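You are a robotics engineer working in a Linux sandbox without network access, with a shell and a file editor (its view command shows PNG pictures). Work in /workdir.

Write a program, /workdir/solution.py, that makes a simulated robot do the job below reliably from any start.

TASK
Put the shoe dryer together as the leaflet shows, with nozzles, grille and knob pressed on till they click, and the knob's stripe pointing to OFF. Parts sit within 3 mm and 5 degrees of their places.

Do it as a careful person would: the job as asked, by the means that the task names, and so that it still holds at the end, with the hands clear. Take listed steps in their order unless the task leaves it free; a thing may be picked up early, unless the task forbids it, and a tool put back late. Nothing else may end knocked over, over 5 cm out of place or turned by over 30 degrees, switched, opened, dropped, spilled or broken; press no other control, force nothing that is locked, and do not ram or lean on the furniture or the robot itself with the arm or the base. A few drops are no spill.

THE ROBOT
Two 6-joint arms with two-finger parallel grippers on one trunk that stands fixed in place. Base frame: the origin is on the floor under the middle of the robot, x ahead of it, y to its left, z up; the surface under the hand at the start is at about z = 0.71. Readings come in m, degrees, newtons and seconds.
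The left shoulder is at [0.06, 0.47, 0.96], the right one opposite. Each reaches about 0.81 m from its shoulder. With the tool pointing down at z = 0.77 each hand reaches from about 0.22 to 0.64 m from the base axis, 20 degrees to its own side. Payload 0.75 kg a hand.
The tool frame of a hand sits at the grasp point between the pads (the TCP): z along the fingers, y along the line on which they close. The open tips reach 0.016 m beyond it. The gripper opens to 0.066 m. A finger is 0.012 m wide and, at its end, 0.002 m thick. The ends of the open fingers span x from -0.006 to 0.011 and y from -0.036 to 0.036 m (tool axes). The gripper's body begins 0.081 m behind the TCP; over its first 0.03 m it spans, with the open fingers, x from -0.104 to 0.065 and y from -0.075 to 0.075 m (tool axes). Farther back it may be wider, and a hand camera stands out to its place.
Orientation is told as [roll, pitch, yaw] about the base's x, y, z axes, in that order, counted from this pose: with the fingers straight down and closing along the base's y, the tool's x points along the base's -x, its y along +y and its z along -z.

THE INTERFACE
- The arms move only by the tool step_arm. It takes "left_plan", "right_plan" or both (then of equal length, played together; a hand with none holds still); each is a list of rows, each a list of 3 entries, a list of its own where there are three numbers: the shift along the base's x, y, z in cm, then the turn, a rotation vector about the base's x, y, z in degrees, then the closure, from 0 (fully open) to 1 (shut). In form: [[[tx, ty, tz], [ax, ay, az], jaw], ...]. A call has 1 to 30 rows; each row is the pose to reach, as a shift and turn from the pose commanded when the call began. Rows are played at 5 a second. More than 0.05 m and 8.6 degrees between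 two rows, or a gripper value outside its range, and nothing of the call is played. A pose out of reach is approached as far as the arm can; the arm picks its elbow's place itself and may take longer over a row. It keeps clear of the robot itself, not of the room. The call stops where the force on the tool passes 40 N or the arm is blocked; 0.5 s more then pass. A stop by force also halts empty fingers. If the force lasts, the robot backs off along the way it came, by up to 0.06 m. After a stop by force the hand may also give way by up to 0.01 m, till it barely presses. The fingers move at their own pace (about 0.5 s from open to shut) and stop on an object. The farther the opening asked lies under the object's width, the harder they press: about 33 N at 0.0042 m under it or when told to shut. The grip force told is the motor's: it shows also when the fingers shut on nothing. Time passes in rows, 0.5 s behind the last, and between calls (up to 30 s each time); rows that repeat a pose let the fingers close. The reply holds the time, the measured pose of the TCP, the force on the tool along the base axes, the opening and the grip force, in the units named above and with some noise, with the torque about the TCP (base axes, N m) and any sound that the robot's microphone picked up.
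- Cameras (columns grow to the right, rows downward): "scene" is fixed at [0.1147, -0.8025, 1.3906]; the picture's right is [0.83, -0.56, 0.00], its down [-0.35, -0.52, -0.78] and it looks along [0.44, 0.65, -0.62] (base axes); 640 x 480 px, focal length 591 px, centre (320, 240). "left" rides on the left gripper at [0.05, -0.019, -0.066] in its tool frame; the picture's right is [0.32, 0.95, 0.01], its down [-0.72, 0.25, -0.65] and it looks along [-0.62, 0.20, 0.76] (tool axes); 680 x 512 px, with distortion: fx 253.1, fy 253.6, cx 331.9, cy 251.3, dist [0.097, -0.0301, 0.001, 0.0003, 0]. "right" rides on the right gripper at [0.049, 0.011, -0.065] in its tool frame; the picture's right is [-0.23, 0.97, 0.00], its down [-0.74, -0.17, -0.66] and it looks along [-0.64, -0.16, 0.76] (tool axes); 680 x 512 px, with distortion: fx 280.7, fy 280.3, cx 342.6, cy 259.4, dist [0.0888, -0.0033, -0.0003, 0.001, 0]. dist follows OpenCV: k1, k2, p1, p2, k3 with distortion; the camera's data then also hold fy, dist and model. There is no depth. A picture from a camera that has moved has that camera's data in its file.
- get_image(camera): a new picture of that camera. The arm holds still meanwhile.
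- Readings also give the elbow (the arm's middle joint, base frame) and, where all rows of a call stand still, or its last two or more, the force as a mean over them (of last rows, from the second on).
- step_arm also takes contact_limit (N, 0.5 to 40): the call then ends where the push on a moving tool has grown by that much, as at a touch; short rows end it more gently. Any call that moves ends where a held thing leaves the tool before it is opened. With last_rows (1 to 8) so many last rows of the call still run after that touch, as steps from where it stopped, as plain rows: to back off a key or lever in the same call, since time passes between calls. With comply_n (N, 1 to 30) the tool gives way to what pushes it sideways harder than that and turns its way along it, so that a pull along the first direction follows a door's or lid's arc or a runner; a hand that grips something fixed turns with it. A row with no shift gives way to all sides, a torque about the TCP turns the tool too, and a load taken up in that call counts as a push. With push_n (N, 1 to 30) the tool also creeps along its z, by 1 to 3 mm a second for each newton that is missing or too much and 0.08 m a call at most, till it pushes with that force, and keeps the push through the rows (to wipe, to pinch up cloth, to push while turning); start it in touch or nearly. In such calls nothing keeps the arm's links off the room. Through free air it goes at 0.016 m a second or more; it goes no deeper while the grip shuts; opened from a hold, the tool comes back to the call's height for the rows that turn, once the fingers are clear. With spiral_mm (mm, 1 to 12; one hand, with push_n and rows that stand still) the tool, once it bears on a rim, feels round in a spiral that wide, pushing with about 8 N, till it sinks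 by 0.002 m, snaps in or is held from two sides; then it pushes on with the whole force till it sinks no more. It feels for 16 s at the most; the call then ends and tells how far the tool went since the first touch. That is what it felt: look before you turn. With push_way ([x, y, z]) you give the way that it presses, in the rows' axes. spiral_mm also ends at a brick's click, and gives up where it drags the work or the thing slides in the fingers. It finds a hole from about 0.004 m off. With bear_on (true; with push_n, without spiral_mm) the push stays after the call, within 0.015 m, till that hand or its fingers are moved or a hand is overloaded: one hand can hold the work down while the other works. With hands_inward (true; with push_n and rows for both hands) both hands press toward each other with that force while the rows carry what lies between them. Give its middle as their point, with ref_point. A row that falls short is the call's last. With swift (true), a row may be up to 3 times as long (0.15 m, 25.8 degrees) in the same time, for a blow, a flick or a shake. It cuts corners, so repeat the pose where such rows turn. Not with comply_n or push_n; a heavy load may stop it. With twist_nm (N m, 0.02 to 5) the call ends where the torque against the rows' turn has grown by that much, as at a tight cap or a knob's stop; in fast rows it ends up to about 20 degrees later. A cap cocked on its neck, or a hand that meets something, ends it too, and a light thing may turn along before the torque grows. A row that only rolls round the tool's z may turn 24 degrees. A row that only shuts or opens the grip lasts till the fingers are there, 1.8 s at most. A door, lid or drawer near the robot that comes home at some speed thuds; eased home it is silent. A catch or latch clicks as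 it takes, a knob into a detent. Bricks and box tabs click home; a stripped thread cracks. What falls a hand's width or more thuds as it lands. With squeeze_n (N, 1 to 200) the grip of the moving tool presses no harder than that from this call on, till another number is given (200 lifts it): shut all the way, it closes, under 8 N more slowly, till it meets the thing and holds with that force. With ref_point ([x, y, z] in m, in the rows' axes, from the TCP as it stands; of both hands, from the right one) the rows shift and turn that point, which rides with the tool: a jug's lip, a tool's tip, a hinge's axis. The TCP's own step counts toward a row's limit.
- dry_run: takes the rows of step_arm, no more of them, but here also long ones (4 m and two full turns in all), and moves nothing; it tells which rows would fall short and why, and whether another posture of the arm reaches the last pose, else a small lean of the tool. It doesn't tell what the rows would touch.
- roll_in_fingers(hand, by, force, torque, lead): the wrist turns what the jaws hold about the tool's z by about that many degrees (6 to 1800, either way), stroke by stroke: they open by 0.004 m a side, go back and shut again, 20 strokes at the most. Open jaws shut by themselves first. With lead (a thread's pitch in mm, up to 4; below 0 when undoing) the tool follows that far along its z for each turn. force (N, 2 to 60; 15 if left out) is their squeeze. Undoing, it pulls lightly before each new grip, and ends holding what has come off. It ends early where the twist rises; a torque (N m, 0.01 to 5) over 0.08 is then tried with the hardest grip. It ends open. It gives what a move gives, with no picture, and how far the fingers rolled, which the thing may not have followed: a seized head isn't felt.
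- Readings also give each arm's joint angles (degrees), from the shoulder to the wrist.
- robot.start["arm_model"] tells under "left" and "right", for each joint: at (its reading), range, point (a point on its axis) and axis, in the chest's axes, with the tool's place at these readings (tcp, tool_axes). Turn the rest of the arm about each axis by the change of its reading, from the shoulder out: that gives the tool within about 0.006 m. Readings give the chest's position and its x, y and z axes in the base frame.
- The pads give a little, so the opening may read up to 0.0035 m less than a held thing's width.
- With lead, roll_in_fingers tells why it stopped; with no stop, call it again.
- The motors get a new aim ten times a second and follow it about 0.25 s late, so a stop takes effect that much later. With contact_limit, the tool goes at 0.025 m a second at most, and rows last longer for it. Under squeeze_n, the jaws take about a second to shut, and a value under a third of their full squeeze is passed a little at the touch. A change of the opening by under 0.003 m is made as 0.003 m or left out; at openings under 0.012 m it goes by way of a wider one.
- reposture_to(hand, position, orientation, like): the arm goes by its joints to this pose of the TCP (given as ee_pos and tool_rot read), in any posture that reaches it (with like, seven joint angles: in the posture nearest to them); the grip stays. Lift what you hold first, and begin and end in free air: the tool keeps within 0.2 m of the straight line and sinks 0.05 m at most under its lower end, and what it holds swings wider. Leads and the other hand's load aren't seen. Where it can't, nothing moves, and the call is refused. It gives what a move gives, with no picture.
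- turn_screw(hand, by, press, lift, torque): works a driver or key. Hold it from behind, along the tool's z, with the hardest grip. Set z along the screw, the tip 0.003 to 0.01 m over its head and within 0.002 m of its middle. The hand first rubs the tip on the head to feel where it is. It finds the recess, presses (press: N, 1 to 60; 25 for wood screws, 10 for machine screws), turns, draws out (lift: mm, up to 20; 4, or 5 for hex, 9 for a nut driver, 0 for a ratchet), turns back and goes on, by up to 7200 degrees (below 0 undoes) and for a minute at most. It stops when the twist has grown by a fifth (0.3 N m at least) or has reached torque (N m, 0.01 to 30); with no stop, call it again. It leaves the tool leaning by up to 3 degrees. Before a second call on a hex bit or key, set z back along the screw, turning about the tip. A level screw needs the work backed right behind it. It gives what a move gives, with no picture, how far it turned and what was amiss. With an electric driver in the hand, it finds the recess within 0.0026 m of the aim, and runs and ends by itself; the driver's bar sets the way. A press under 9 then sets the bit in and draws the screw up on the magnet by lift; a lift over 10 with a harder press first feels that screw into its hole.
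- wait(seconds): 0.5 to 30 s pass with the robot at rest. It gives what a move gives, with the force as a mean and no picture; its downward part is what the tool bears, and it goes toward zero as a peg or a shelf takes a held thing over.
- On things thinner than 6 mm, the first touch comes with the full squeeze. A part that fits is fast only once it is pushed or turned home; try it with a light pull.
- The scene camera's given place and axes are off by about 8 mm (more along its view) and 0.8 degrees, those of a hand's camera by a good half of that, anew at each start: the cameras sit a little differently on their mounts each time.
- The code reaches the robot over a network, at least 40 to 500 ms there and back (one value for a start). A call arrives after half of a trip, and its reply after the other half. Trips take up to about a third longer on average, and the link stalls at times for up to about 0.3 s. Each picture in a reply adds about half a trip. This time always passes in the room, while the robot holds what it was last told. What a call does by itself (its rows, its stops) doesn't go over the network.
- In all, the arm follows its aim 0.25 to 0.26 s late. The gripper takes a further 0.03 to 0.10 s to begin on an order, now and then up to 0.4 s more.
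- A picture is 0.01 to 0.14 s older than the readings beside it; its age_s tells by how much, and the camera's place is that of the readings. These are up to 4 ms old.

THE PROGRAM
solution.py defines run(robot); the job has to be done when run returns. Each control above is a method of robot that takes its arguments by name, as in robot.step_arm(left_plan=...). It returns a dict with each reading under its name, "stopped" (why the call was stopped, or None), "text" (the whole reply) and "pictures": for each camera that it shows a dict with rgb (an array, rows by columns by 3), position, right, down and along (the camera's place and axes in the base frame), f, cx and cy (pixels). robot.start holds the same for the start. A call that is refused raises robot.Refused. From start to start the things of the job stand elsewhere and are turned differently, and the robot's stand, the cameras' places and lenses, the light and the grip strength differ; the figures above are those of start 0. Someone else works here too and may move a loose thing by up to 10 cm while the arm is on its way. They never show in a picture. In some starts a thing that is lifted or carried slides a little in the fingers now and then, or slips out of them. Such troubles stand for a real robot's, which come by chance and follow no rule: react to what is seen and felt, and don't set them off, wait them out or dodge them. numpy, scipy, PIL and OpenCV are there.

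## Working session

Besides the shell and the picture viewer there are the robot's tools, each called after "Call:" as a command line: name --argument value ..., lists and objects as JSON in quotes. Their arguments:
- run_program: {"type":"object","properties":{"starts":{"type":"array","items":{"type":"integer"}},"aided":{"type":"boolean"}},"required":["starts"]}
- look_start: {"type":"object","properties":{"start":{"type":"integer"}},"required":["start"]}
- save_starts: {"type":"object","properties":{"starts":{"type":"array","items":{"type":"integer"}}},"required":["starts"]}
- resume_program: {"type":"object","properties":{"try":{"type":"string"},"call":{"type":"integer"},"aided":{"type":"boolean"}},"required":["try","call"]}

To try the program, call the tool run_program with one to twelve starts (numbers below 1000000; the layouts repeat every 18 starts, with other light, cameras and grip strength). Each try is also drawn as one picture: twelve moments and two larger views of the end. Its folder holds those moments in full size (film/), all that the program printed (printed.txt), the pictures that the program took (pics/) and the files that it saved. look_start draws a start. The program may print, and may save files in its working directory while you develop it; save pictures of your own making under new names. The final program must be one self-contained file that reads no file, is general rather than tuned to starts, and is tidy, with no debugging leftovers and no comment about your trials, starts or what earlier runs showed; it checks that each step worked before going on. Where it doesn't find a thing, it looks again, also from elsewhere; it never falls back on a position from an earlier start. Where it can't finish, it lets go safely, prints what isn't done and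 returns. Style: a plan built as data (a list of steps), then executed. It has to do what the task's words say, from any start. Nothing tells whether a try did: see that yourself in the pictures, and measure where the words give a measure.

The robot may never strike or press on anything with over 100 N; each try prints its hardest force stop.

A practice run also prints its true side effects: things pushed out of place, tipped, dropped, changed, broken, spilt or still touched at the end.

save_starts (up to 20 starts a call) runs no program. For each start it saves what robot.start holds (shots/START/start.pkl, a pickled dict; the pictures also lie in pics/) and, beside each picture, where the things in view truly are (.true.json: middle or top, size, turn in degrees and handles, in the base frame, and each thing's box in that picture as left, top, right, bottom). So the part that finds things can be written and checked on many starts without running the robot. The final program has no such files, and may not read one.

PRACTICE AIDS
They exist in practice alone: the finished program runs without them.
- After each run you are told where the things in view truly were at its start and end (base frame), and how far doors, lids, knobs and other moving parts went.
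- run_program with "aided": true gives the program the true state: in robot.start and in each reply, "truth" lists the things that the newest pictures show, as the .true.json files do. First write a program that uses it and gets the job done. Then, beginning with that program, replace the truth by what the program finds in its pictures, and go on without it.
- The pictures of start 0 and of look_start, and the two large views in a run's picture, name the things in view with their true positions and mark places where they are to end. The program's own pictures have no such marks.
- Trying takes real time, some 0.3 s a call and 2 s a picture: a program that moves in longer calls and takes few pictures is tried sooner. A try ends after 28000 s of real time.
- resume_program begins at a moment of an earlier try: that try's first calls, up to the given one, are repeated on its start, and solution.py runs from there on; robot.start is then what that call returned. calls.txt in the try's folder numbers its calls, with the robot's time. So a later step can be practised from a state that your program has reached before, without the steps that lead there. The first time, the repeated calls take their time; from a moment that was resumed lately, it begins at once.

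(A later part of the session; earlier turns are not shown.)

```bash
cd /workdir && cat src/c_view.py src/d_shape.py
```

```text
# ---------------------------------------------------------------- pictures

# Cross-sections of a finger: z, its x range, and its y range outward from the pad.
FINGER = np.array([[17, -2.4, 7.8, 0, 1.6], [-30, -21, 17.2, 5, 23], [-38, -24, 23, 4, 26],
                   [-60, -33, 28, 0, 32], [-100, -33, 22, 0, 42]]) * MM


def sample(image, pixels):
    """Interpolated image values at pixels of any array shape; zero outside the image."""
    flat = pixels.reshape(-1, 2).astype("f4")
    grid = np.vstack([flat, np.zeros((1024 - len(flat) % 1024, 2), "f4")]).reshape(-1, 1024, 2)
    values = cv2.remap(image, grid, None, cv2.INTER_LINEAR).reshape((-1,) + image.shape[2:])
    return values[:len(flat)].reshape(pixels.shape[:-1] + image.shape[2:])


class View:
    """A hand camera's picture with its lens, its place and the part hidden by the fingers."""

    def __init__(self, arm, picture):
        self.arm, self.q, self.width, self.rgb = arm, arm.q, arm.width, picture["rgb"]
        self.focal = np.array([picture["f"], picture.get("fy", picture["f"])])
        self.centre = np.array([picture["cx"], picture["cy"]]) - 0.5
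        self.distortion = np.array(picture.get("dist", np.zeros(5)), float)
        told = shift(*picture["position"])
        axes = np.array([picture["right"], picture["down"], picture["along"]])
        told[:3, :3] = Rotation.from_matrix(axes.T).as_matrix()
        self.bracket = inverse(arm.tool_at(self.q, as_read=True)) @ told
        self.locate()

    def locate(self):
        """Place the picture by its arm's present calibration."""
        self.tool = self.arm.tool_at(self.q)
        self.pose = self.tool @ self.bracket @ self.arm.mount
        self.eye = self.pose[:3, 3]
        hidden = np.zeros(self.rgb.shape[:2], "u1")
        for side, pair in itertools.product((-1, 1), zip(FINGER, FINGER[1:])):
            corners = np.array([[x, side * (self.width / 2 + y), row[0]]
                                for row in np.linspace(*pair, 8) for x in row[1:3] for y in row[3:]])
            local = to_local(self.pose, to_world(self.tool, corners))
            local[:, 2] = np.maximum(local[:, 2], 3 * MM)
            cv2.fillConvexPoly(hidden, cv2.convexHull(self.pixels(local).astype("i4")), 1)
        hidden[[0, -1]] = hidden[:, [0, -1]] = 1
        self.clear = 1 - cv2.dilate(hidden, np.ones((11, 11), "u1"))

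    def pixels(self, local):
        x, y = (local[..., k] / np.maximum(local[..., 2], 1e-5) for k in (0, 1))
        k1, k2, p1, p2, k3 = self.distortion
        r2 = np.minimum(x * x + y * y, 3.2)
        gain = 1 + r2 * (k1 + r2 * (k2 + r2 * k3)) + 2 * np.clip(p1 * y + p2 * x, -0.1, 0.1)
        return np.stack([x * gain + p2 * r2, y * gain + p1 * r2], -1) * self.focal + self.centre

    def project(self, points):
        return self.pixels(to_local(self.pose, points))

    def rays(self, pixels):
        """Unit directions of pixels in the camera's axes."""
        lens = np.array([[self.focal[0], 0, self.centre[0]], [0, self.focal[1], self.centre[1]], [0, 0, 1]])
        flat = cv2.undistortPointsIter(np.asarray(pixels, float).reshape(-1, 1, 2), lens,
                                       self.distortion, None, None, (3, 50, 1e-7))[:, 0]
        return unit(np.c_[flat, np.ones(len(flat))])

    def shows(self, pixels):
        return sample(self.clear, pixels) > 0

    def from_above(self, ground):
        """The picture laid on a level grid, and how well each cell is seen (0 to 1)."""
        coarse, size = ground[2::5, 2::5], ground.shape[1::-1]
        source = cv2.resize(self.project(coarse).astype("f4"), size)
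        sight = self.eye - coarse
        worth = np.clip((0.6 - length(sight)) / 0.3, 0, 1) * np.clip(3 * unit(sight)[..., 2] - 0.9, 0, 1)
        clear = cv2.remap(self.clear, source, None, cv2.INTER_NEAREST)
        return cv2.remap(self.rgb, source, None, cv2.INTER_CUBIC), cv2.resize(worth.astype("f4"), size) * clear

    def likeness(self, colours, tint):
        """How much colours of this picture look like a tint: its hue and least saturation."""
        hue, saturation = hue_and_saturation(colours / self.arm.white)
        if tint is None:
            return np.clip(2 - 2 * saturation / self.arm.wood, 0, 1)
        least = tint[1] or 1.45 * self.arm.wood
        return (np.clip(0.5 + 2 * (saturation / least - 1), 0, 1)
                * np.clip(3.2 - np.abs(wrapped(hue - tint[0])) / (10 * DEG), 0, 1))


def hue_and_saturation(colours):
    red, green, blue = np.moveaxis(np.log(colours + 10), -1, 0)
    u, v = (red - green) / 2 ** 0.5, (red + green - 2 * blue) / 6 ** 0.5
    return np.arctan2(v, u), np.hypot(u, v)


def balance_colours(arm, views):
    """Learn the colour cast of an arm's camera, and how saturated wood looks to it."""
    colours = np.vstack([cv2.resize(view.rgb, None, fx=1 / 8, fy=1 / 8, interpolation=cv2.INTER_AREA)
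                         .reshape(-1, 3) for view in views if view.arm is arm]).astype("f4")
    bright = colours[(colours.min(1) > 0.6 * np.percentile(colours.min(1), 99)) & (colours.max(1) < 250)]
    bright /= bright.mean(1, keepdims=True)
    for reach in (0.25, 0.15, 0.1, 0.06, 0.06):
        arm.white = bright[length(bright - arm.white) < reach].mean(0)
    hue, saturation = hue_and_saturation(colours[colours[:, 0] > 110] / arm.white)
    woody = saturation[(np.abs(hue - 66 * DEG) < 12 * DEG) & (saturation > 0.15)]
    if len(woody):
        arm.wood = float(np.clip(np.median(woody), 0.22, 0.45))


def ground_grid(corner, size, step, height):
    """Points of a level rectangle; x runs along the rows and y along the columns."""
    x, y = (corner[k] + step * np.arange(5 * round(size[k] / step / 5)) for k in (0, 1))
    return np.stack(np.broadcast_arrays(x[:, None], y, height), -1)


# ---------------------------------------------------------------- self-calibration

ERROR_SPREAD = np.r_[np.array([0.6, 0.6, 0.6, 2, 2, 2]) * DEG, [5 * MM] * 3, [0.35 * DEG] * 3,
                     [2 * MM] * 3, [0.2 * DEG] * 3]


def landmarks(view, height):
    """Rays and descriptors of features in a picture, as taken and as seen from straight above."""
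    sift = cv2.SIFT_create(1200, contrastThreshold=0.012, edgeThreshold=8)
    step = 0.8 * MM
    ground = ground_grid((0.15, view.eye[1] - 0.45), (0.75, 0.9), step, height)
    plan, worth = view.from_above(ground)
    layers = [(view.rgb, view.clear, lambda at: at),
              (plan, (worth > 0.03).astype("u1"),
               lambda at: view.project(ground[0, 0] + np.c_[at[:, ::-1], 0 * at[:, 0]] * step))]
    found = []
    for image, mask, to_picture in layers:
        grey = cv2.cvtColor(image, cv2.COLOR_RGB2GRAY)
        spots, marks = sift.detectAndCompute(grey, cv2.erode(mask, np.ones((5, 5), "u1")))
        if len(spots) < 2:
            found.append(None)
            continue
        rays = view.rays(to_picture(np.array([spot.pt for spot in spots]) - 0.25))
        found.append((rays, np.sqrt(marks / marks.sum(1, keepdims=True))))
    return found


def shared_rays(first, second):
    """The rays of the features that two pictures have in common, n x 2 x 3."""
    pairs = [np.zeros((0, 2, 3))]
    for a, b in zip(first, second):
        if a and b:
            likeness = a[1] @ b[1].T
            rows, best, back = np.arange(len(likeness)), likeness.argmax(1), likeness.argmax(0)
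            top = likeness[rows, best]
            likeness[rows, best] = 0
            sure = (back[best] == rows) & (top > 0.88) & (1 - top < 0.55 * (1 - likeness.max(1)))
            pairs.append(np.stack([a[0][sure], b[0][best[sure]]], 1))
    pairs = np.vstack(pairs)
    if len(pairs) < 12:
        return pairs[:0]
    flat = pairs[..., :2] / pairs[..., 2:]
    agree = cv2.findEssentialMat(flat[:, 0].copy(), flat[:, 1].copy(), np.eye(3),
                                 cv2.USAC_DEFAULT, 0.999, 1.5 / 260)[1]
    return pairs[agree.ravel() > 0] if agree is not None and agree.sum() >= 10 else pairs[:0]


class Calibration:
    """Finds the errors of joints and cameras that make the rays to common features meet."""

    def __init__(self, arms):
        self.arms, self.views, self.features, self.pairs = arms, [], [], []

    def add(self, views, height):
        for view in views:
            features = landmarks(view, height)
            for index, other in enumerate(self.features):
                rays = shared_rays(other, features)
                if len(rays):
                    self.pairs.append((index, len(self.views), rays[::1 + len(rays) // 150]))
            self.views.append(view)
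            self.features.append(features)

    def misses(self, errors):
        """By how many pixels each pair of rays fails to meet."""
        poses = np.zeros((len(self.views), 4, 4))
        for arm, own in zip(self.arms, errors.reshape(-1, 18)):
            arm.correct(own)
            mine = [k for k, view in enumerate(self.views) if view.arm is arm]
            poses[mine] = (arm.tool_at(np.array([self.views[k].q for k in mine]))
                           @ np.array([self.views[k].bracket for k in mine]) @ arm.mount)
        a, b = (np.vstack([pair[2][:, k] @ poses[pair[k], :3, :3].T for pair in self.pairs]) for k in (0, 1))
        base = np.repeat(unit(np.array([poses[i, :3, 3] - poses[j, :3, 3] for i, j, _ in self.pairs])),
                         [len(pair[2]) for pair in self.pairs], axis=0)
        spread = 2.01 - (base * a).sum(1) ** 2 - (base * b).sum(1) ** 2
        return 260 * (base * np.cross(a, b)).sum(1) / np.sqrt(spread)

    def solve(self):
        """Calibrate the arms; returns the typical miss that is left, in pixels."""
        errors = np.concatenate([arm.errors for arm in self.arms])
        prior = np.tile(1 / ERROR_SPREAD ** 2, len(self.arms))
        for _ in range(30):
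            miss = self.misses(errors)
            slopes = np.array([self.misses(errors + step) - miss for step in 1e-6 * np.eye(len(errors))]) / 1e-6
            scale = 2.5 * np.median(np.abs(miss))
            weighted = slopes / (scale ** 2 + miss ** 2) * 0.3
            change = np.linalg.solve(weighted @ slopes.T + np.diag(prior), weighted @ miss + prior * errors)
            errors = errors - change
            if np.abs(change).max() < 3e-5:
                break
        miss = np.median(np.abs(self.misses(errors)))
        for view in self.views:
            view.locate()
        return miss

    def reframe(self, move):
        """Move the frame that the arms and their pictures are placed in."""
        for arm in self.arms:
            arm.correct(np.r_[arm.errors[:12], twist_of(shift(*-arm.shoulder) @ move @ arm.root)])
        for view in self.views:
            view.locate()

    def cloud(self):
        """Where the features lie whose rays cross cleanly."""
        points = []
        for i, j, rays in self.pairs:
            first, second = self.views[i], self.views[j]
            a, b = rays[:, 0] @ first.pose[:3, :3].T, rays[:, 1] @ second.pose[:3, :3].T
            normal, base = np.cross(a, b), second.eye - first.eye
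            along = (np.cross(base, b) * normal).sum(1) / (length(normal) ** 2 + 1e-9)
            clean = (length(normal) > 0.15) & (np.abs(unit(normal) @ base) < 0.7 * MM) & (along > 0.05)
            points.append((first.eye + a * along[:, None])[clean])
        return np.vstack(points)


# ---------------------------------------------------------------- shapes

class Solid:
    """A profile (r, z) swept round an upright axis, or round a rectangle with half sides `core`.

    The profile climbs the outer wall first; `rims` are its corners that show as edges.  In mm."""

    CELL, BORDER = 0.25 * MM, 40

    def __init__(self, profile, rims=(), core=None, at=(0, 0, 0)):
        profile = np.array(profile) * MM
        self.rims, self.at = np.array(rims) * MM, np.array(at) * MM
        self.core = None if core is None else np.array(core) * MM
        self.wall = profile[:profile[:, 1].argmax() + 1]
        low, high = profile.min(0), profile.max(0)
        self.middle = self.at + UP * (low[1] + high[1]) / 2
        self.bound = np.hypot(high[0] if core is None else length(self.core + high[0]), (high[1] - low[1]) / 2)
        self.origin = np.array([0, low[1] - self.BORDER * self.CELL])
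        self.cells = ((high - self.origin) / self.CELL).astype(int) + self.BORDER
        inside = np.zeros(self.cells[::-1] + 1, "u1")
        cv2.fillPoly(inside, [np.round((profile - self.origin) / self.CELL).astype("i4")], 1)
        self.field = (self.CELL * (ndimage.distance_transform_edt(1 - inside)
                                   - ndimage.distance_transform_edt(inside))).astype("f4")

    def shifted(self, offset):
        twin = copy.copy(self)
        twin.at, twin.middle = self.at + offset, self.middle + offset
        return twin

    def distance(self, points):
        """Signed distance of points from the surface."""
        p = points - self.at
        r = length(p[..., :2]) if self.core is None else np.maximum(np.abs(p[..., :2]) - self.core, 0).max(-1)
        cells = (np.stack([r, p[..., 2]], -1) - self.origin) / self.CELL
        within = np.clip(cells, 0, self.cells)
        return sample(self.field, within) + length(cells - within) * self.CELL

    def hides(self, points, eye):
        """Which points the solid hides from an eye."""
        way, offset = unit(eye - points), self.middle - points
        nearest = (offset * way).sum(-1)
        chord = np.sqrt(np.maximum(self.bound ** 2 + nearest ** 2 - length(offset) ** 2, 0))
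        begin, end = np.maximum(nearest - chord, MM), np.minimum(nearest + chord, length(eye - points))
        hidden = end > begin
        if hidden.any():
            steps = begin[hidden, None] + (end - begin)[hidden, None] * np.linspace(0, 1, 32) ** 1.4
            depth = self.distance(points[hidden, None] + steps[..., None] * way[hidden, None])
            hidden[hidden] = depth.min(1) < -0.6 * MM
        return hidden

    def edges(self, eye, spacing):
        """Points and directions along the rims and along the wall's outline, seen from an eye."""
        lines = []
        signs = np.array([[1, 1], [-1, 1], [-1, -1], [1, -1], [1, 1]])
        for r, z in self.rims:
            if self.core is None:
                angles = np.linspace(0, 2 * np.pi, 49)
                lines.append(np.c_[r * np.cos(angles), r * np.sin(angles), np.full(49, z)])
            else:
                lines.append(np.c_[signs * (self.core + r), np.full(5, z)])
        if self.core is None:
            r, z = resampled(self.wall, 4 * len(self.wall) - 3).T
            x, y, height = eye - self.at
            cosine = (r + np.gradient(r, z) * (height - z)) / (np.hypot(x, y) + 1e-9)
            r, z, cosine = (value[np.abs(cosine) < 1] for value in (r, z, cosine))
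            for side in (-1, 1) if len(r) > 1 else ():
                angles = np.arctan2(y, x) + side * np.arccos(cosine)
                lines.append(np.c_[r * np.cos(angles), r * np.sin(angles), z])
        else:
            lines += [np.c_[sign * (self.core + self.wall[:, :1]), self.wall[:, 1]] for sign in signs[:4]]
        starts = np.vstack([line[:-1] for line in lines])
        steps = np.vstack([np.diff(line, axis=0) for line in lines])
        spans = length(np.cross(steps, unit(self.at + starts + steps / 2 - eye))) + 1e-9
        ends = np.cumsum(spans)
        marks = np.arange(spacing / 2, ends[-1], spacing)
        k = np.searchsorted(ends, marks)
        return self.at + starts[k] + steps[k] * (1 - (ends[k] - marks) / spans[k])[:, None], unit(steps[k])


@dataclass(eq=False)
class Kind:
    """A kind of thing; a part's own frame lies at its middle, with z up as assembled."""
    name: str
    solids: list
    tint: tuple = None          # hue and least saturation (0: more than wood's); None for grey
    two_ended: bool = False     # fits either way up
    is_part: bool = True

    @property
    def half(self):
        """Half of its size along its own axes."""
        solid = self.solids[0]
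        core = np.zeros(2) if solid.core is None else solid.core
        return np.r_[core + solid.wall[:, 0].max(), np.ptp(solid.wall[:, 1]) / 2]

    @property
    def is_round(self):
        return self.solids[0].core is None


def part_kind(name, profile, rims, core=None, **traits):
    height = max(z for _, z in profile)
    return Kind(name, [Solid(profile, rims, core, (0, 0, -height / 2))], **traits)


CARTRIDGE = part_kind("cartridge", [(7.4, 0), (7.4, 38.2), (0, 38.2), (0, 0)], [(7.4, 0.3), (7.4, 37.9)],
                      core=(0, 6.7), tint=(121 * DEG, 0.16), two_ended=True)
FILTER = part_kind("filter", [(20.05, 0), (20.05, 18.1), (0, 18.1), (0, 0)], [(19.7, 0.2), (19.7, 17.9)],
                   tint=(240 * DEG, 0.17), two_ended=True)
KNOB = part_kind("knob", [(15.3, 0), (15.3, 18.1), (14.3, 19.1), (0, 19.1), (0, 11), (4, 11), (4, 0)],
                 [(15.2, 0.2), (14.4, 19.1), (4.2, 0)])
STRIPE = Solid([(1.5, -1), (1.5, 0), (0, 0), (0, -1)], [(1.5, 0)], (4.55, 0), (7.6, 0, 10.1))
KNOB.solids.append(STRIPE)
GRILLE = part_kind("grille", [(27.9, 0), (27.9, 22), (0, 22), (0, 19), (24.8, 19), (24.8, 0)],
                   [(27.9, 0.2), (27.8, 21.9), (21.1, 21.7), (16.2, 22), (13.4, 21.9), (7.8, 22)])
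CUP = part_kind("drip cup", [(26.8, 0), (26.8, 17.2), (24.1, 17.2), (24.1, 4), (18.2, 4), (18.2, 0)],
                [(26.6, 0.2), (26.7, 17.1), (24.1, 17), (18.1, 1.7)])
PIPE = part_kind("pipe", [(13.3, 0), (13.3, 114.8), (10.3, 114.8), (10.3, 0)],
                 [(13.3, 1.3), (13.3, 113.5), (10.3, 114.8), (10.3, 0)], tint=(200 * DEG, 0.14), two_ended=True)
NOZZLE = part_kind("nozzle", [(18.2, 0), (18.2, 29), (17.3, 34), (14.9, 40), (12.4, 43.4), (9, 46), (0, 46),
                              (0, 14), (13.7, 14), (13.7, 0)],
                   [(18.2, 0), (8.9, 46), (13.7, 2)], tint=(75 * DEG, 0))

# The base's own frame lies in the middle of its deck, with x toward the sockets.
SOCKETS = [(38.5, y, 0) for y in (-89.05, -29.7, 29.7, 89.05)]
WELL, SHAFT, SLOT = (-38.1, 71.7, 0), (-42.95, -71.8, 0), (-38.1, 0, 0)
DECK_HEIGHT = 55 * MM
BASE = Kind("base", [
    Solid([(76.6, -55), (76.6, -4), (73, 0), (0, 0), (0, -55)], core=(0, 43)),
    Solid([(24.4, 0), (24.4, 9.7), (21.8, 10), (20.6, 8.5), (20.6, 0)],
          [(24.4, 9.7), (20.6, 8.5), (17.1, 0.5)], at=WELL),
    Solid([(3.8, 0), (3.8, 9), (2.6, 10), (0, 10), (0, 0)], [(3.8, 0.2)], at=SHAFT),
    Solid([(12.2, 0), (12.2, 13.4), (9.3, 13.8), (8.1, 12.2), (8.1, 0)],
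          [(12.2, 13.4), (8.1, 12.2)], (0, 6.65), SLOT),
    *(Solid([(17.8, 0), (17.8, 27.4), (16, 28.8), (13.7, 26), (13.7, 0)],
            [(17.85, 27.4), (13.65, 26), (11.4, 0.6)], at=at) for at in SOCKETS)], is_part=False)


@dataclass(eq=False)
class Body:
    """One thing in the room."""
    kind: Kind
    pose: np.ndarray
    scale: float
    shown: int = 0              # how many edge points the last fit looked for
    match: float = 0.0          # the share of them that it found
    seated: bool = False

    @property
    def centre(self):
        return self.pose[:3, 3]

    @property
    def half(self):
        return self.kind.half * self.scale

    def moved_to(self, pose):
        return Body(self.kind, pose, self.scale)

    def depth(self):
        """How far its lowest point lies under its middle."""
        up = np.abs(self.pose[2, :3])
        return self.half @ ([length(up[:2]), 0, up[2]] if self.kind.is_round else up)

    def distance(self, points):
        local = to_local(self.pose, points) / self.scale
        return self.scale * np.min([solid.distance(local) for solid in self.kind.solids], 0)

    def hides(self, points, eye):
        local, eye = (to_local(self.pose, p) / self.scale for p in (points, eye))
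        return np.any([solid.hides(local, eye) for solid in self.kind.solids], 0)

    def edges(self, view, others):
        """Points and directions of the edges that a picture should show."""
        eye = to_local(self.pose, view.eye) / self.scale
        spacing = max(1.3 * MM, 0.014 * length(eye)) * (1 if self.kind.is_part else 1.5)
        found = [solid.edges(eye, spacing) for solid in self.kind.solids if len(solid.rims)]
        points = to_world(self.pose, self.scale * np.vstack([f[0] for f in found]))
        ways = np.vstack([f[1] for f in found]) @ self.pose[:3, :3].T
        seen = view.shows(view.project(points))
        sight = self.centre - view.eye
        for body in [self, *others]:
            offset = body.centre - view.eye
            aside = length(offset - sight * np.clip(offset @ sight / (sight @ sight), 0, 1))
            if aside < length(body.half) + length(self.half) and seen.any():
                seen[seen] = ~body.hides(points[seen], view.eye)
        return points[seen], ways[seen]


# ---------------------------------------------------------------- fitting shapes to pictures

PIXEL = 1 / 300     # the angle in which edge offsets are counted


def edge_evidence(body, view, others, reach):
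    """Scan a picture across the edges of a body, `reach` pixels to either side.

    Gives the edge points, by how many pixels each moves as it is shifted, and the edges met:
    on which scan, at what offset, and how convincing."""
    points, ways = body.edges(view, others)
    rays = unit(points - view.eye)
    grain = np.maximum(PIXEL * length(points - view.eye), 0.1 * MM * reach)[:, None]
    across = unit(np.cross(rays, ways))
    offsets = np.arange(-reach - 3, reach + 3.1, 0.6)
    middle = view.project(points)
    step, along = (view.project(points + grain * way) - middle for way in (across, np.cross(across, rays)))
    scan = middle[:, None] + offsets[:, None] * step[:, None]
    colours = sample(view.rgb, scan + np.array([-1, 0, 1])[:, None, None, None] * along[:, None]).mean(0, dtype="f4")
    slope = length(ndimage.gaussian_filter1d(colours, 1.0, axis=1, order=1))
    peaks = (slope == ndimage.maximum_filter1d(slope, 3)) & (slope > 0.4 * ndimage.maximum_filter1d(slope, 11))
    scans, at = np.nonzero((peaks & view.shows(scan))[:, 4:-4])
    at += 4
    before, top, after = (slope[scans, at + k] for k in (-1, 0, 1))
    offset = offsets[at] + 0.3 * (after - before) / (2 * top - before - after + 1e-6)
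    contrast = top / (colours[scans, at].mean(-1) + 40)
    strength = contrast ** 2 / (contrast ** 2 + (0.04 if body.kind.is_part else 0.025) ** 2)
    if body.kind.is_part:
        behind, ahead = (view.likeness(colours[scans, at + k], body.kind.tint) for k in (-4, 4))
        spread = across @ np.vstack([rays, unit(body.centre - view.eye)]).T / PIXEL
        outward = (spread.max(1) < 1).astype(int) - (spread.min(1) > -1)
        drop = np.clip(2 * outward[scans] * (behind - ahead) + (0.2 if body.kind.tint else 1), 0, 1)
        strength *= 0.1 + 0.9 * np.sqrt(np.maximum(behind, ahead)) * np.where(outward[scans], drop, 1)
    return points, across / grain, scans, offset, strength


def fit(body, views, leeway, others=(), axes=np.eye(3), reaches=(10, 5, 3)):
    """A copy of a body, moved until its edges lie on those in the pictures.

    `leeway` tells how far it may be off: along the axes (mm), about them (degrees) and in size (%)."""
    others = [other for other in others if other is not body]
    body = body.moved_to(body.pose)
    prior = np.diag(1 / (np.array(leeway) * ([MM] * 3 + [DEG] * 3 + [0.01]) + 1e-6) ** 2)
    total = np.zeros(7)
    for reach in reaches:
        if body.kind is KNOB and reach < 6:
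            body.pose = body.pose @ turn("z", stripe_angle(body, views))
        points, gains, scans, offsets, strengths = zip(*(edge_evidence(body, v, others, reach) for v in views))
        firsts = np.cumsum([0, *map(len, points)])
        scans = np.concatenate([scan + first for scan, first in zip(scans, firsts)])
        points, gains, offsets, strengths = map(np.concatenate, (points, gains, offsets, strengths))
        levers = points - body.centre
        slopes = np.c_[gains @ axes, np.cross(levers, gains) @ axes, (gains * levers).sum(1)]
        change = np.zeros(7)
        for blur in np.geomspace(0.5 * reach, max(0.7, 0.15 * reach), 10):
            pull = strengths * np.exp(-0.5 * ((offsets - (slopes @ change)[scans]) / blur) ** 2)
            found = np.bincount(scans, pull, len(points))
            weight = 0.3 / (found + 0.25) / max(1, blur)
            change = np.linalg.solve((slopes.T * weight * found) @ slopes + prior,
                                     slopes.T @ (weight * np.bincount(scans, pull * offsets, len(points)))
                                     - prior @ total)
        total += change
        body.pose = (shift(*body.centre) @ nudge(np.r_[axes @ change[:3], axes @ change[3:6]])
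                     @ shift(*-body.centre) @ body.pose)
        body.scale *= 1 + change[6]
    if body.kind is KNOB:
        body.pose = body.pose @ turn("z", stripe_slant(body, views))
    body.shown, body.match = len(points), np.minimum(found, 1).sum() / (len(points) + 8)
    return body


def best_fit(body, poses, views, leeway, others=(), axes=np.eye(3)):
    """The best of the fits of a body that begin at several poses."""
    others = [other for other in others if other is not body]
    return max((fit(body.moved_to(pose), views, leeway, others, axes) for pose in poses),
               key=lambda trial: trial.match)


def stripe_angle(knob, views):
    """By how much the bright stripe on the knob's top lies off the knob's x axis."""
    angles = np.arange(-180, 180, 2) * DEG
    spokes = turn("z", angles)[:, None, :3, 0] * np.linspace(6, 13, 8)[:, None] * MM + STRIPE.at * UP
    glow = np.zeros(len(angles))
    for view in views:
        if to_local(knob.pose, view.eye)[2] > 0.02:
            pixels = view.project(to_world(knob.pose, spokes * knob.scale))
            level = np.median(sample(view.rgb, pixels).min(-1), 1)
            glow += np.maximum(level - ndimage.grey_opening(level, 25, mode="wrap"), 0)
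    glow = ndimage.gaussian_filter1d(glow, 4, mode="wrap")
    return angles[glow.argmax()] if glow.max() > 8 else 0.0


def stripe_slant(knob, views):
    """The same angle once it is small, told finely by the run of the stripe's middle line."""
    x, y = np.mgrid[3:12.1:0.5, -4.5:4.51:0.1]
    grid = to_world(knob.pose, (np.stack([x, y, 0 * x], -1) * MM + STRIPE.at * UP) * knob.scale)
    total, weight = 0.0, 1 / (6 * DEG) ** 2
    for view in views:
        pixels = view.project(grid)
        level = sample(view.rgb, pixels).mean(-1)
        low, high = np.percentile(level, (35, 88), axis=1, keepdims=True)
        if to_local(knob.pose, view.eye)[2] > 0.03 and view.shows(pixels).all() and (high - low).min() > 12:
            bright = np.clip(2 * (level - low) / (high - low) - 0.5, 0, 1)
            line, scatter = np.polyfit(x[:, 0], (bright * y).sum(1) / bright.sum(1), 1, full=True)[:2]
            doubt = (4 * DEG * length(view.eye - knob.centre)) ** 2 + 0.02 * scatter[0]
            total, weight = total + line[0] / doubt, weight + 1 / doubt
    return total / weight
```

```bash
cd /workdir && cat src/e_find.py src/f_room.py
```

```text
# ---------------------------------------------------------------- finding things

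WORK_AREA = ((0.16, -0.68), (0.6, 1.32))     # corner and size
SLIDING = [12, 12, 8, 0.5, 0.5, 6, 0]       # leeways for fit()
RESTING = [9, 9, 6, 15, 15, 25, 0]


def best_views(views, point, count, size=0.02):
    """The nearest pictures that show a place whole."""
    corners = point + size * np.r_[np.eye(3), -np.eye(3)]
    shares = [view.shows(view.project(corners)).mean() for view in views]
    order = sorted(range(len(views)), key=lambda k: length(views[k].eye - point) / (shares[k] + 1e-3))
    return [views[k] for k in order[:count] if shares[k] > 0.3]


def overlay(views, ground, measure):
    """The mean over pictures of a measure taken on a level grid: what lies at that level adds up."""
    total, weight = 0, 0.1
    for view in views:
        plan, worth = view.from_above(ground)
        worth = cv2.erode(worth, np.ones((3, 3), "u1"))
        total, weight = total + worth * measure(view, plan.astype("f4")), weight + worth
    return total / weight


def peaks(heat, apart, count, least):
    cells = np.argwhere((heat == ndimage.maximum_filter(heat, apart)) & (heat > least))
    return sorted(map(tuple, cells), key=lambda cell: -heat[cell])[:count]


def bar_filter(heat, half, margin, heading):
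    """The mean in a turned rectangle around each cell, less the mean in a margin round it; in cells."""
    reach = int(np.hypot(*half) + 1.5 * margin)
    x, y = np.mgrid[-reach:reach + 1, -reach:reach + 1]
    beyond = np.maximum(np.abs(x * np.cos(heading) + y * np.sin(heading)) - half[0],
                        np.abs(y * np.cos(heading) - x * np.sin(heading)) - half[1])
    inner = np.clip(0.5 - beyond, 0, 1)
    outer = np.clip(margin + 0.5 - beyond, 0, 1) - inner
    return cv2.filter2D(heat.astype("f4"), -1, inner / inner.sum() - outer / outer.sum(),
                        borderType=cv2.BORDER_CONSTANT)


def base_guesses(views, table):
    """Poses at which a white block of the base's size stands, the likeliest first."""
    def whiteness(view, plan):
        glare = np.percentile(view.rgb[::8, ::8, 1], 97)
        return view.likeness(plan, None) * np.clip(3 * plan[..., 1] / glare - 1.2, 0, 1)

    step = 4 * MM
    ground = ground_grid(*WORK_AREA, step, table + 0.9 * DECK_HEIGHT)
    white = overlay(views, ground, whiteness)
    headings = np.arange(-90, 90, 3) * DEG
    heat = np.array([bar_filter(white, BASE.half[:2] / step, 6, heading) for heading in headings])
    places = [shift(*ground[cell][:2], table + DECK_HEIGHT) @ turn("z", headings[heat.argmax(0)[cell]])
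              for cell in peaks(heat.max(0), 15, 2, 0.1)]
    offsets = sorted(itertools.product((0, -0.01, 0.01), repeat=2), key=np.linalg.norm)
    return [place @ shift(*offset) @ turn("z", half_turn)
            for offset in offsets for place in places for half_turn in (0, np.pi)]


def find_dryer(dryer, views, table, leeway):
    """The dryer, fitted to the place where the pictures show it."""
    for guess in base_guesses(views, table):
        seen = fit(dryer.moved_to(guess), best_views(views, guess[:3, 3], 10, 0.05) or views, leeway,
                   reaches=(14, 9, 5, 3))
        if seen.match > 0.48:
            return seen
    raise Setback("the dryer's base was not found")


def edge_directions(view, plan):
    """Edges as complex numbers: their strength, and twice the direction across them."""
    smooth = cv2.GaussianBlur(plan, (0, 0), 0.7)
    slope = cv2.Sobel(smooth, -1, 0, 1) + 1j * cv2.Sobel(smooth, -1, 1, 0)
    doubled = (slope * slope) @ np.ones(3, "f4") / (8 * smooth[..., 1] + 320) ** 2
    return doubled / (np.abs(doubled) + 0.08 ** 2)


def stances(kind):
    """The ways in which a part can rest on the table."""
    upright = [np.eye(4)] if kind.two_ended else [np.eye(4), turn("x", np.pi)]
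    headings = turn("z", np.arange(0, 180 if kind.two_ended else 360, 45) * DEG)
    if kind.is_round:
        return upright + [*(headings @ turn("y", np.pi / 2))]
    return [heading @ side for side in (np.eye(4), turn("x", np.pi / 2), turn("y", np.pi / 2))
            for heading in headings]


class Search:
    """Looks for loose parts in a set of pictures."""

    def __init__(self, views, table, scale, area=WORK_AREA):
        self.views, self.table, self.scale, self.area = views, table, scale, area
        self.edge_maps = []

    def tint_map(self, kind, height):
        ground = ground_grid(*self.area, 3 * MM, self.table + height)
        return ground, overlay(self.views, ground, lambda view, plan: view.likeness(plan, kind.tint))

    def blob_guesses(self, kind):
        ground, heat = self.tint_map(kind, 0.02)
        heat = ndimage.gaussian_filter(heat, 3) - 0.7 * ndimage.gaussian_filter(heat, 9)
        return [(ground[cell], stances(kind)) for cell in peaks(heat, 9, 9, 0.1)]

    def pipe_guesses(self):
        ground, low = self.tint_map(PIPE, 0.018)
        upright = np.minimum(low, self.tint_map(PIPE, 0.1)[1]) * self.tint_map(PIPE, 0.06)[1]
        headings = np.arange(0, 180, 7.5) * DEG
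        lying = np.array([bar_filter(low, (19, 4.5), 3, heading) for heading in headings])
        return ([(ground[cell], [np.eye(4)]) for cell in peaks(ndimage.gaussian_filter(upright, 2.5), 9, 6, 0.1)]
                + [(ground[cell], [turn("z", headings[lying.argmax(0)[cell]]) @ turn("y", np.pi / 2)])
                   for cell in peaks(lying.max(0), 9, 6, 0.35)])

    def ring_guesses(self, kind):
        step = 1.5 * MM
        if not self.edge_maps:
            for height in (0.017, 0.022, 0.027):
                ground = ground_grid(*self.area, step, self.table + height)
                self.edge_maps.append((ground, overlay(self.views, ground, edge_directions)))
        x, y = np.mgrid[-24:25, -24:25]
        ring = np.exp(-0.5 * (np.hypot(x, y) - kind.half[0] * self.scale / step) ** 2)
        ring = ring / ring.sum() * np.exp(2j * np.arctan2(y, x))
        heat = np.max([sum(cv2.filter2D(part(edges).astype("f4"), -1, part(ring).astype("f4"))
                           for part in (np.real, np.imag)) for _, edges in self.edge_maps], 0)
        return [(self.edge_maps[0][0][cell], stances(kind)[:2]) for cell in peaks(heat, 17, 12, 0.08)]

    def stripe_guesses(self):
        def brightness(_, plan):
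            level = np.log(plan.min(-1) + 15)
            return level - cv2.morphologyEx(level, cv2.MORPH_OPEN, np.ones((6, 6), "u1"))

        guesses, headings = [], np.arange(0, 180, 15) * DEG
        for height in (0.019, 0.027):
            ground = ground_grid(*self.area, 1.5 * MM, self.table + height)
            bright = overlay(self.views, ground, brightness)
            heat = np.array([bar_filter(bright, (4.3, 1.2), 4, heading) for heading in headings])
            for cell, back in itertools.product(peaks(heat.max(0), 21, 3, 0.2), (0, np.pi)):
                rest = turn("z", headings[heat.argmax(0)[cell]] + back)
                guesses.append((ground[cell] - STRIPE.at[0] * rest[:3, 0], [rest]))
        return guesses

    def find(self, kind, others, count=1):
        """Up to so many parts of a kind that are not among the others, the surest first."""
        guesses = (self.pipe_guesses() if kind is PIPE else self.blob_guesses(kind) if kind.tint else
                   self.ring_guesses(kind) + (self.stripe_guesses() if kind is KNOB else []))
        tried = []
        for place, rests in guesses:
            views = best_views(self.views, place, 7)
            if not views or any(length(other.centre - place) < 0.02 for other in others):
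                continue
            body = Body(kind, np.eye(4), self.scale)
            poses = [shift(*place[:2], self.table + 5 * MM + body.moved_to(rest).depth()) @ rest for rest in rests]
            body = best_fit(body, poses, views, RESTING, others)
            if body.match > 0.25:
                tried.append((best_fit(body, body.pose @ wobbles(kind), views, RESTING, others), views))
        found = []
        while tried and len(found) < count:
            ratings = [rating(body, views, [*others, *found]) for body, views in tried]
            self.log = getattr(self, 'log', []) + [np.sort(ratings)[::-1][:2]]  # DEV
            if max(ratings) < 0.27:
                break
            found.append(tried.pop(int(np.argmax(ratings)))[0])
        return found


def wobbles(kind):
    """Small turns, and an about-turn, that get a fit out of a false rest."""
    tips = [turn(axis, angle * DEG) for axis in "xy" for angle in (-18, 18)] if kind is not PIPE else []
    return np.array([np.eye(4), *tips] + ([] if kind.two_ended else [turn("x", np.pi)]))


def rating(body, views, others, clashes=True):
    """How surely a fitted body is there: by its edges, and by the colours in its outline."""
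    if clashes and any(other.distance(body.centre) < 4 * MM or length(other.centre - body.centre) < 0.02
                       for other in others):
        return 0.0
    shares = []
    for view in views:
        points = body.edges(view, others)[0]
        points = np.vstack([body.centre + (points - body.centre) * part for part in (0.4, 0.65, 0.9)])
        pixels = view.project(points)
        if body.kind is KNOB and (view.eye - body.centre) @ body.pose[:3, 2] > 0:
            stripe = to_world(body.pose, STRIPE.at + np.outer([-4, 0, 4], [MM, 0, 0]))
            gaps = length(np.cross(stripe[:, None] - view.eye, unit(points - view.eye)))
            pixels = pixels[gaps.min(0) > 4.5 * MM]
        if len(pixels) > 20:
            colours = sample(view.rgb, pixels)
            fitting = view.likeness(colours, body.kind.tint)
            if not body.kind.tint:
                fitting = 1 - 4 * fitting * (colours[:, 2] > 1.7 * np.percentile(colours[:, 2], 40) + 12)
            shares.append(fitting.mean())
    return body.match * np.clip(np.percentile(shares, 60) / 0.8, 0, 1) if shares else 0.0


# ---------------------------------------------------------------- free space

# The hand as balls (x, y, z, radius) in the tool's axes; a finger's y counts outward from its pad.
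FINGER_BALLS = np.array([[-1, 1, 15.5, 1.5], [6.5, 1, 15.5, 1.5], [-4, 4, 5, 3], [7, 4, 5, 3],
                         [-7, 8, -8, 5], [7.5, 8, -8, 5], [-10.5, 12, -22, 7.5], [8, 12, -22, 7.5],
                         [-13.5, 15, -40, 11.5], [11.5, 15, -40, 11.5], [-17, 16, -60, 16],
                         [12, 16, -60, 16], [-4, 20, -88, 23]]) * MM
PALM_BALLS = np.array([[0, 35, -108, 28], [0, -35, -108, 28], [0, 0, -108, 28], [0, 0, -140, 35],
                       [0, 0, -172, 33], [-50, 0, -105, 24], [-80, 0, -107, 28], [35, 0, -100, 18]]) * MM
BOARD = 8 * MM
TRUNK = (np.array([0.0, 0, 0.85]), np.array([0.17, 0.6, 0.04]))      # middle and half size


def box_distance(beyond):
    """The distance from a box, given how far points lie beyond each pair of its faces."""
    return length(np.maximum(beyond, 0)) + np.minimum(beyond.max(-1), 0)


def arm_balls(arm, q, width):
    """Middles (... x n x 3) and radii of balls that cover fingers, hand and forearm."""
    fingers = FINGER_BALLS + [0, width / 2, 0, 0]
    camera = np.array([57, 15 * arm.sign, -75, 19]) * MM
    hand = np.vstack([fingers, fingers * [1, -1, 1, 1], PALM_BALLS, camera])
    elbow, wrist, tool = arm.links(q)
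    forearm = np.linspace(wrist[..., :3, 3], elbow[..., :3, 3], 7, axis=-2)[..., :5, :]
    return np.concatenate([to_world(tool, hand[:, :3]), forearm], -2), np.r_[hand[:, 3], [0.036] * 5]


def part_balls(body):
    """Middles and radii of balls that cover a part, in its own frame."""
    radius = body.half[:2].max()
    reach = max(0, body.half[2] - 0.6 * radius)
    count = 1 + int(np.ceil(1.5 * reach / radius))
    return np.outer(np.linspace(-reach, reach, count), UP), np.full(count, radius)


class Room:
    """What is known of the table and of all that stands on it."""

    CELL = 3 * MM

    def __init__(self, base):
        self.base, self.parts = base, []
        self.table = base.centre[2] - DECK_HEIGHT * base.scale
        self.ground = ground_grid(*WORK_AREA, self.CELL, self.table + BOARD)
        self.boards = self.flat = np.ones(self.ground.shape[:2], "u1")
        self.clutter = KDTree(np.zeros((0, 3)))

    @property
    def bodies(self):
        return [self.base, *self.parts]

    def besides(self, *bodies):
        return [body for body in self.bodies if body not in bodies]

    def loose(self, kind=None):
        return [part for part in self.parts if not part.seated and kind in (None, part.kind)]

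    def dryer(self):
        """The base and the parts that sit on it, as one body."""
        solids = [solid.shifted(to_local(self.base.pose, part.centre) / self.base.scale)
                  for part in self.parts if part.seated for solid in part.kind.solids]
        return Body(Kind("dryer", BASE.solids + solids, is_part=False), self.base.pose, self.base.scale)

    def move_dryer(self, pose):
        move = pose @ inverse(self.base.pose)
        for body in self.besides(*self.loose()):
            body.pose = move @ body.pose

    def chart(self, views, cloud):
        """Map the boards, the places flat enough to set a part down, and the other things."""
        def woodiness(view, plan):
            hue, saturation = hue_and_saturation(plan / view.arm.white)
            return ((np.abs(hue - 66 * DEG) < 15 * DEG) & (saturation > 0.55 * view.arm.wood)
                    & (plan[..., 0] > np.percentile(view.rgb[::8, ::8, 0], 60)))

        wood = overlay(views, self.ground, woodiness) > 0.55
        wood = ndimage.binary_opening(ndimage.binary_fill_holes(wood), iterations=6)
        patches, count = ndimage.label(wood)
        places = (np.array([body.centre for body in self.bodies]) - self.ground[0, 0])[:, 1::-1] / self.CELL
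        among = cv2.fillConvexPoly(np.zeros(wood.shape, "u1"), cv2.convexHull(places.astype("i4")), 1) > 0
        self.boards = np.zeros(wood.shape, "u1")
        for patch in (patches == k + 1 for k in range(count)):
            if (patch & among).sum() > 500:
                outline = cv2.boxPoints(cv2.minAreaRect(np.argwhere(patch)[:, ::-1].astype("f4")))
                cv2.fillConvexPoly(self.boards, np.round(outline).astype("i4"), 1)
        self.flat = self.CELL * (ndimage.distance_transform_edt(self.boards)
                                 + ndimage.distance_transform_edt(1 - self.boards)) * among
        self.boards = cv2.dilate(self.boards, np.ones((3, 3), "u1"))
        cloud = cloud[(cloud[:, 2] > self.table + 2 * BOARD) & (cloud[:, 0] > WORK_AREA[0][0] + 0.05)]
        cloud = cloud[np.min([body.distance(cloud) for body in self.bodies], 0) > 0.012]
        company = KDTree(cloud).query_ball_point(cloud, 0.015, return_length=True)
        self.clutter = KDTree(cloud[company >= 8])

    def floor(self, points):
        """The height of the table or board under points."""
        cells = (points - self.ground[0, 0])[..., 1::-1] / self.CELL
        return self.table + BOARD * sample(self.boards, cells)

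    def gaps(self, points, bodies):
        """The distance of points from the table, the robot's trunk and the given bodies."""
        gaps = np.minimum(points[..., 2] - self.floor(points),
                          box_distance(np.abs(points - TRUNK[0]) - TRUNK[1]))
        for body in bodies:
            near = length(points - body.centre) < length(body.half) + 0.07
            if near.any():
                local = np.abs(to_local(body.pose, points[near]))
                if body.kind.is_round:
                    local = np.c_[length(local[:, :2]), np.zeros(len(local)), local[:, 2]]
                gaps[near] = np.minimum(gaps[near], body.distance(points[near]) if body.kind is BASE
                                        else box_distance(local - body.half))
        return gaps

    def clutter_gaps(self, points):
        """The distance of points from features seen on other things; a rough guide only."""
        return self.clutter.query(points, distance_upper_bound=0.08)[0] - 0.01

    def crowding(self, arm, q, width, bodies):
        """A cost for postures that come close to things; infinite where they would touch."""
        middles, radii = arm_balls(arm, q, width)
        wanted = np.minimum(4 * MM + 0.7 * radii, 0.018)
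        room = (self.gaps(middles, bodies) - radii) / wanted
        tightest = room.min(-1)
        rough = np.clip(1 - (self.clutter_gaps(middles) - radii) / wanted, 0, 1).max(-1)
        return np.where(tightest > 0.2, 4 * np.clip(1 - tightest, 0, 1) ** 2 + 2 * rough ** 2, np.inf)

    def route(self, arm, goal):
        """Postures that lead the arm, with what it holds, over everything to a goal."""
        load = arm.load

        def lifted(q, height):
            reach = length((arm.tool_at(q)[:3, 3] - arm.shoulder)[:2])
            angle = height / max(reach, 0.3)
            return np.clip(q + angle * np.array([0, -1.5, 0.5, 0, 0.8, 0]), JOINT_LOW, JOINT_HIGH)

        def strain(corners):
            q = resampled(np.array([arm.q, *corners]), 61)
            middles, radii = arm_balls(arm, q, arm.width if load else OPENING)
            if load:
                own, sizes = part_balls(load)
                carried = to_world(arm.tool_at(q) @ arm.held, own)
                middles, radii = np.concatenate([middles, carried], 1), np.r_[radii, sizes]
            gaps = np.minimum(self.gaps(middles, self.besides(load)), self.clutter_gaps(middles) + 0.01) - radii
            gone = np.minimum(gaps[0] + 0.3 * length(middles - middles[0]),
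                              gaps[-1] + 0.3 * length(middles - middles[-1]))
            shortfall = np.maximum(np.minimum(gone - 3 * MM, 0.03) - gaps, 0)
            return shortfall.max() + 3 * max(0, min(gaps[[0, -1]].min(), 0.012) - gaps.min())

        routes = []
        for out, back in sorted(itertools.product((0, 0.04, 0.09, 0.15, 0.22), repeat=2), key=sum):
            corners = [lifted(q, height) for q, height in ((arm.q, out), (goal, back)) if height] + [goal]
            routes.append((strain(corners), len(routes), corners))
            if routes[-1][0] == 0:
                break
        if min(routes)[0] > 0.002: trace("route", min(routes)[0] / MM, min(routes)[1])  # DEV
        return min(routes)[2]

    def spots(self, part, count):
        """Flat, roomy places for setting a part down, some way apart."""
        cells = self.ground[::3, ::3][self.flat[::3, ::3] > length(part.half) + 8 * MM]
        raised = cells + 0.02 * UP
        room = np.min([self.clutter_gaps(raised), *(body.distance(raised) for body in self.besides(part))], 0)
        worth = np.where(room > length(part.half) + 0.015,
                         np.minimum(room, 0.09) - 0.25 * np.abs(cells[:, 1]) - 0.1 * np.abs(cells[:, 0] - 0.35), -1)
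        spots = []
        while len(spots) < count and len(worth) and worth.max() > -1:
            spots.append(cells[worth.argmax()])
            worth[length(cells - spots[-1]) < 0.06] = -1
        return [np.r_[spot[:2], self.floor(spot)] for spot in spots]
```

```bash
cd /workdir && cat src/g_plan.py
```

```text
# ---------------------------------------------------------------- choosing grips

# Where on its axis a part is gripped, and how far the fingertips reach past that point, in mm.
GRIPPING = {CARTRIDGE: [(8, 6), (5, 2.5)], FILTER: [(5.5, 3.5)], KNOB: [(3, 6)], GRILLE: [(3, 6)],
            CUP: [(2.5, 5)], PIPE: [(38, 7), (15, 7)], NOZZLE: [(-3, 7)]}
FINGERTIP = np.array([2.6, 0, 17]) * MM
TAKING, LEAVING = 16 * MM, 9 * MM       # how much wider than a part the fingers open
RELAY_COST = 2.0


@dataclass(eq=False)
class Grip:
    """How an arm takes a part, and what that costs."""
    cost: float
    arm: Arm = None
    hold: np.ndarray = None     # the tool's pose in the part's frame
    goal: np.ndarray = None     # where the part is to go
    direct: bool = True         # whether that is its seat


def symmetries(kind):
    """The turns that leave a part's outer shape as it is."""
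    spins = turn("z", np.arange(0, 360, 10 if kind.is_round else 180) * DEG)
    return np.concatenate([spins, turn("x", np.pi) @ spins]) if kind.two_ended else spins


def free_turns(kind):
    """The turns that make no difference to a part at all; the knob's stripe allows none."""
    return symmetries(kind)[:1 if kind is KNOB else None]


def holds(part):
    """Tool poses for gripping a part by its sides, apart from its symmetries, and their costs."""
    leans = (np.arange(-110, 111, 5) if part.kind.two_ended else np.arange(-180, 180, 6)) * DEG
    ends = np.where(np.abs(leans) > 111 * DEG, -1, 1)
    sides = (0,) if part.kind.is_round else (np.pi / 2, 0)
    poses = [turn("z", side) @ shift(z=np.minimum(height, ends * height) * MM) @ turn("y", np.pi - leans)
             @ shift(*UP * bite * MM - FINGERTIP) for height, bite in GRIPPING[part.kind] for side in sides]
    return np.concatenate(poses), np.concatenate([0.4 * k + 0.5 * np.sin(leans) ** 2 for k in range(len(poses))])


def grip_width(part, hold):
    return 2 * (part.half[0] if part.kind.is_round else np.abs(hold[..., :3, 1]) @ part.half)


def posture_cost(arm, q):
    """Postures near the ends of the joints' ranges are clumsy."""
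    margins = np.minimum(q - JOINT_LOW, JOINT_HIGH - q) / (np.array([10, 10, 22, 30, 22, 20]) * DEG)
    return np.where(arm.leeway(q) > 0, 2 * (np.clip(1 - margins, 0, 1) ** 2).sum(-1)
                    + 0.05 * q[..., 3] ** 2 + 0.02 * q[..., 5] ** 2, np.inf)


def reach_costs(room, arm, part, tools, opening):
    """The cost of having the open tool at poses round a part, and of coming there from above and behind."""
    stations = arm.joints_for(np.stack([tools, shift(z=0.045) @ tools, tools @ shift(z=-0.045)]))
    costs = posture_cost(arm, stations)
    costs = costs[0] + 0.2 * costs[1:].sum(0)
    openings = np.broadcast_to(np.round(opening, 4), costs.shape)
    for width in np.unique(openings):
        for q, weight in zip(stations, (1, 0.3, 0.3)):
            able = np.isfinite(costs) & (openings == width)
            if able.any():
                costs[able] += weight * room.crowding(arm, q[able], width, room.besides(part))
    return costs + 0.5 * np.arccos(np.clip(-tools[..., 2, 2], -1, 1)) ** 2


def viewpoints(room, arm, point, distance, count):
    """Postures from which the arm's camera sees a place between its fingers, from different sides."""
    headings, leans, spins = np.mgrid[0:360:20, 5:60:10, 0:360:30].reshape(3, -1) * DEG
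    eye, sight = np.array([0.05, 0, -0.066]), np.array([-0.26, 0, 0.97])
    tools = tool_pose(point, headings, leans, spins) @ shift(*-(eye + distance * sight))
    q, sights = arm.joints_for(tools), tools[:, :3, :3] @ sight
    costs = posture_cost(arm, q) + 3 * (1 + sights[:, 2])
    able = np.isfinite(costs)
    middles, radii = arm_balls(arm, q[able], OPENING)
    gaps = (np.minimum(room.gaps(middles, room.bodies), room.clutter_gaps(middles)) - radii).min(-1)
    costs[able] += np.where(gaps > 0.02, 0, np.inf)
    lines = point - sights[able, None] * np.linspace(0.06, 0.14, 7)[:, None]
    costs[able] += 3 * np.clip(1 - room.gaps(lines, room.bodies).min(-1) / 0.025, 0, 1)
    chosen = []
    while len(chosen) < count and np.isfinite(costs.min()):
        chosen.append(costs.argmin())
        costs += 4 * np.exp(-(length(sights - sights[chosen[-1]]) / 0.4) ** 2)
    return q[chosen]


class Planner:
    """Weighs the ways of getting one part to a place, in one go or by way of the table."""

    def __init__(self, room, arms, part):
        self.room, self.arms, self.part = room, arms, part
        plain, self.hold_costs = holds(part)
        self.holds = symmetries(part.kind)[:, None] @ plain
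        self.tables = {}
        self.spots = room.spots(part, 8)
        yaws = np.arange(0, 360, 90) if part.kind is KNOB else np.arange(0, 180, 180 if part.kind.is_round else 30)
        upright = [*turn("z", yaws * DEG)]
        self.stance_sets = upright, upright + [stance for stance in stances(part.kind) if stance[2, 2] < 0.5]

    def costs_at(self, arm, pose, slack):
        key = arm.side, pose.tobytes(), slack
        if key not in self.tables:
            opening = np.minimum(OPENING, grip_width(self.part, self.holds) + slack)
            self.tables[key] = reach_costs(self.room, arm, self.part, pose @ self.holds, opening)
        return self.tables[key]

    def carry(self, source, goal):
        """The best grip for taking the part from one pose to another."""
        grips = []
        for arm in self.arms:
            take, put = self.costs_at(arm, source, TAKING), self.costs_at(arm, goal, LEAVING)
            total = take + (put if self.part.kind is KNOB else put.min(0)) + self.hold_costs
            best = np.unravel_index(total.argmin(), total.shape)
            grips.append(Grip(total[best], arm, self.holds[best], goal))
        return min(grips, key=lambda grip: grip.cost)

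    def rests(self, attitudes):
        """Poses in which the part can be set down for another grip."""
        return [shift(*spot + UP * self.part.moved_to(stance).depth()) @ stance
                for spot in self.spots for stance in attitudes]

    def nearest_rest(self, arm):
        """The best pose for setting the part down as the arm holds it now."""
        for attitudes in self.stance_sets:
            rests = self.rests(attitudes)
            costs = [reach_costs(self.room, arm, self.part, rest @ free_turns(self.part.kind) @ inverse(arm.held),
                                 arm.width + LEAVING).min() for rest in rests]
            if np.isfinite(min(costs, default=np.inf)):
                return rests[np.argmin(costs)]
        raise Setback(f"there is no place to set the {self.part.kind.name} down")

    def cheapest(self, source, goal, rests, stops):
        """The grip that begins the cheapest way to a goal with so many stops at the most."""
        best = self.carry(source, goal)
        for rest in rests if stops and best.cost > RELAY_COST else ():
            leg = self.carry(source, rest)
            if leg.cost + RELAY_COST < best.cost:
                leg.cost += RELAY_COST + self.cheapest(rest, goal, rests, stops - 1).cost
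                leg.direct = False
                best = min(best, leg, key=lambda grip: grip.cost)
        return best

    def first_leg(self, goal):
        """The grip to begin with; a part is laid on its side only where nothing else will do."""
        for stops, attitudes in enumerate(self.stance_sets, 1):
            best = self.cheapest(self.part.pose, goal, self.rests(attitudes), stops)
            if np.isfinite(best.cost) or not np.isfinite(self.carry(goal, goal).cost):
                break
        return best
```

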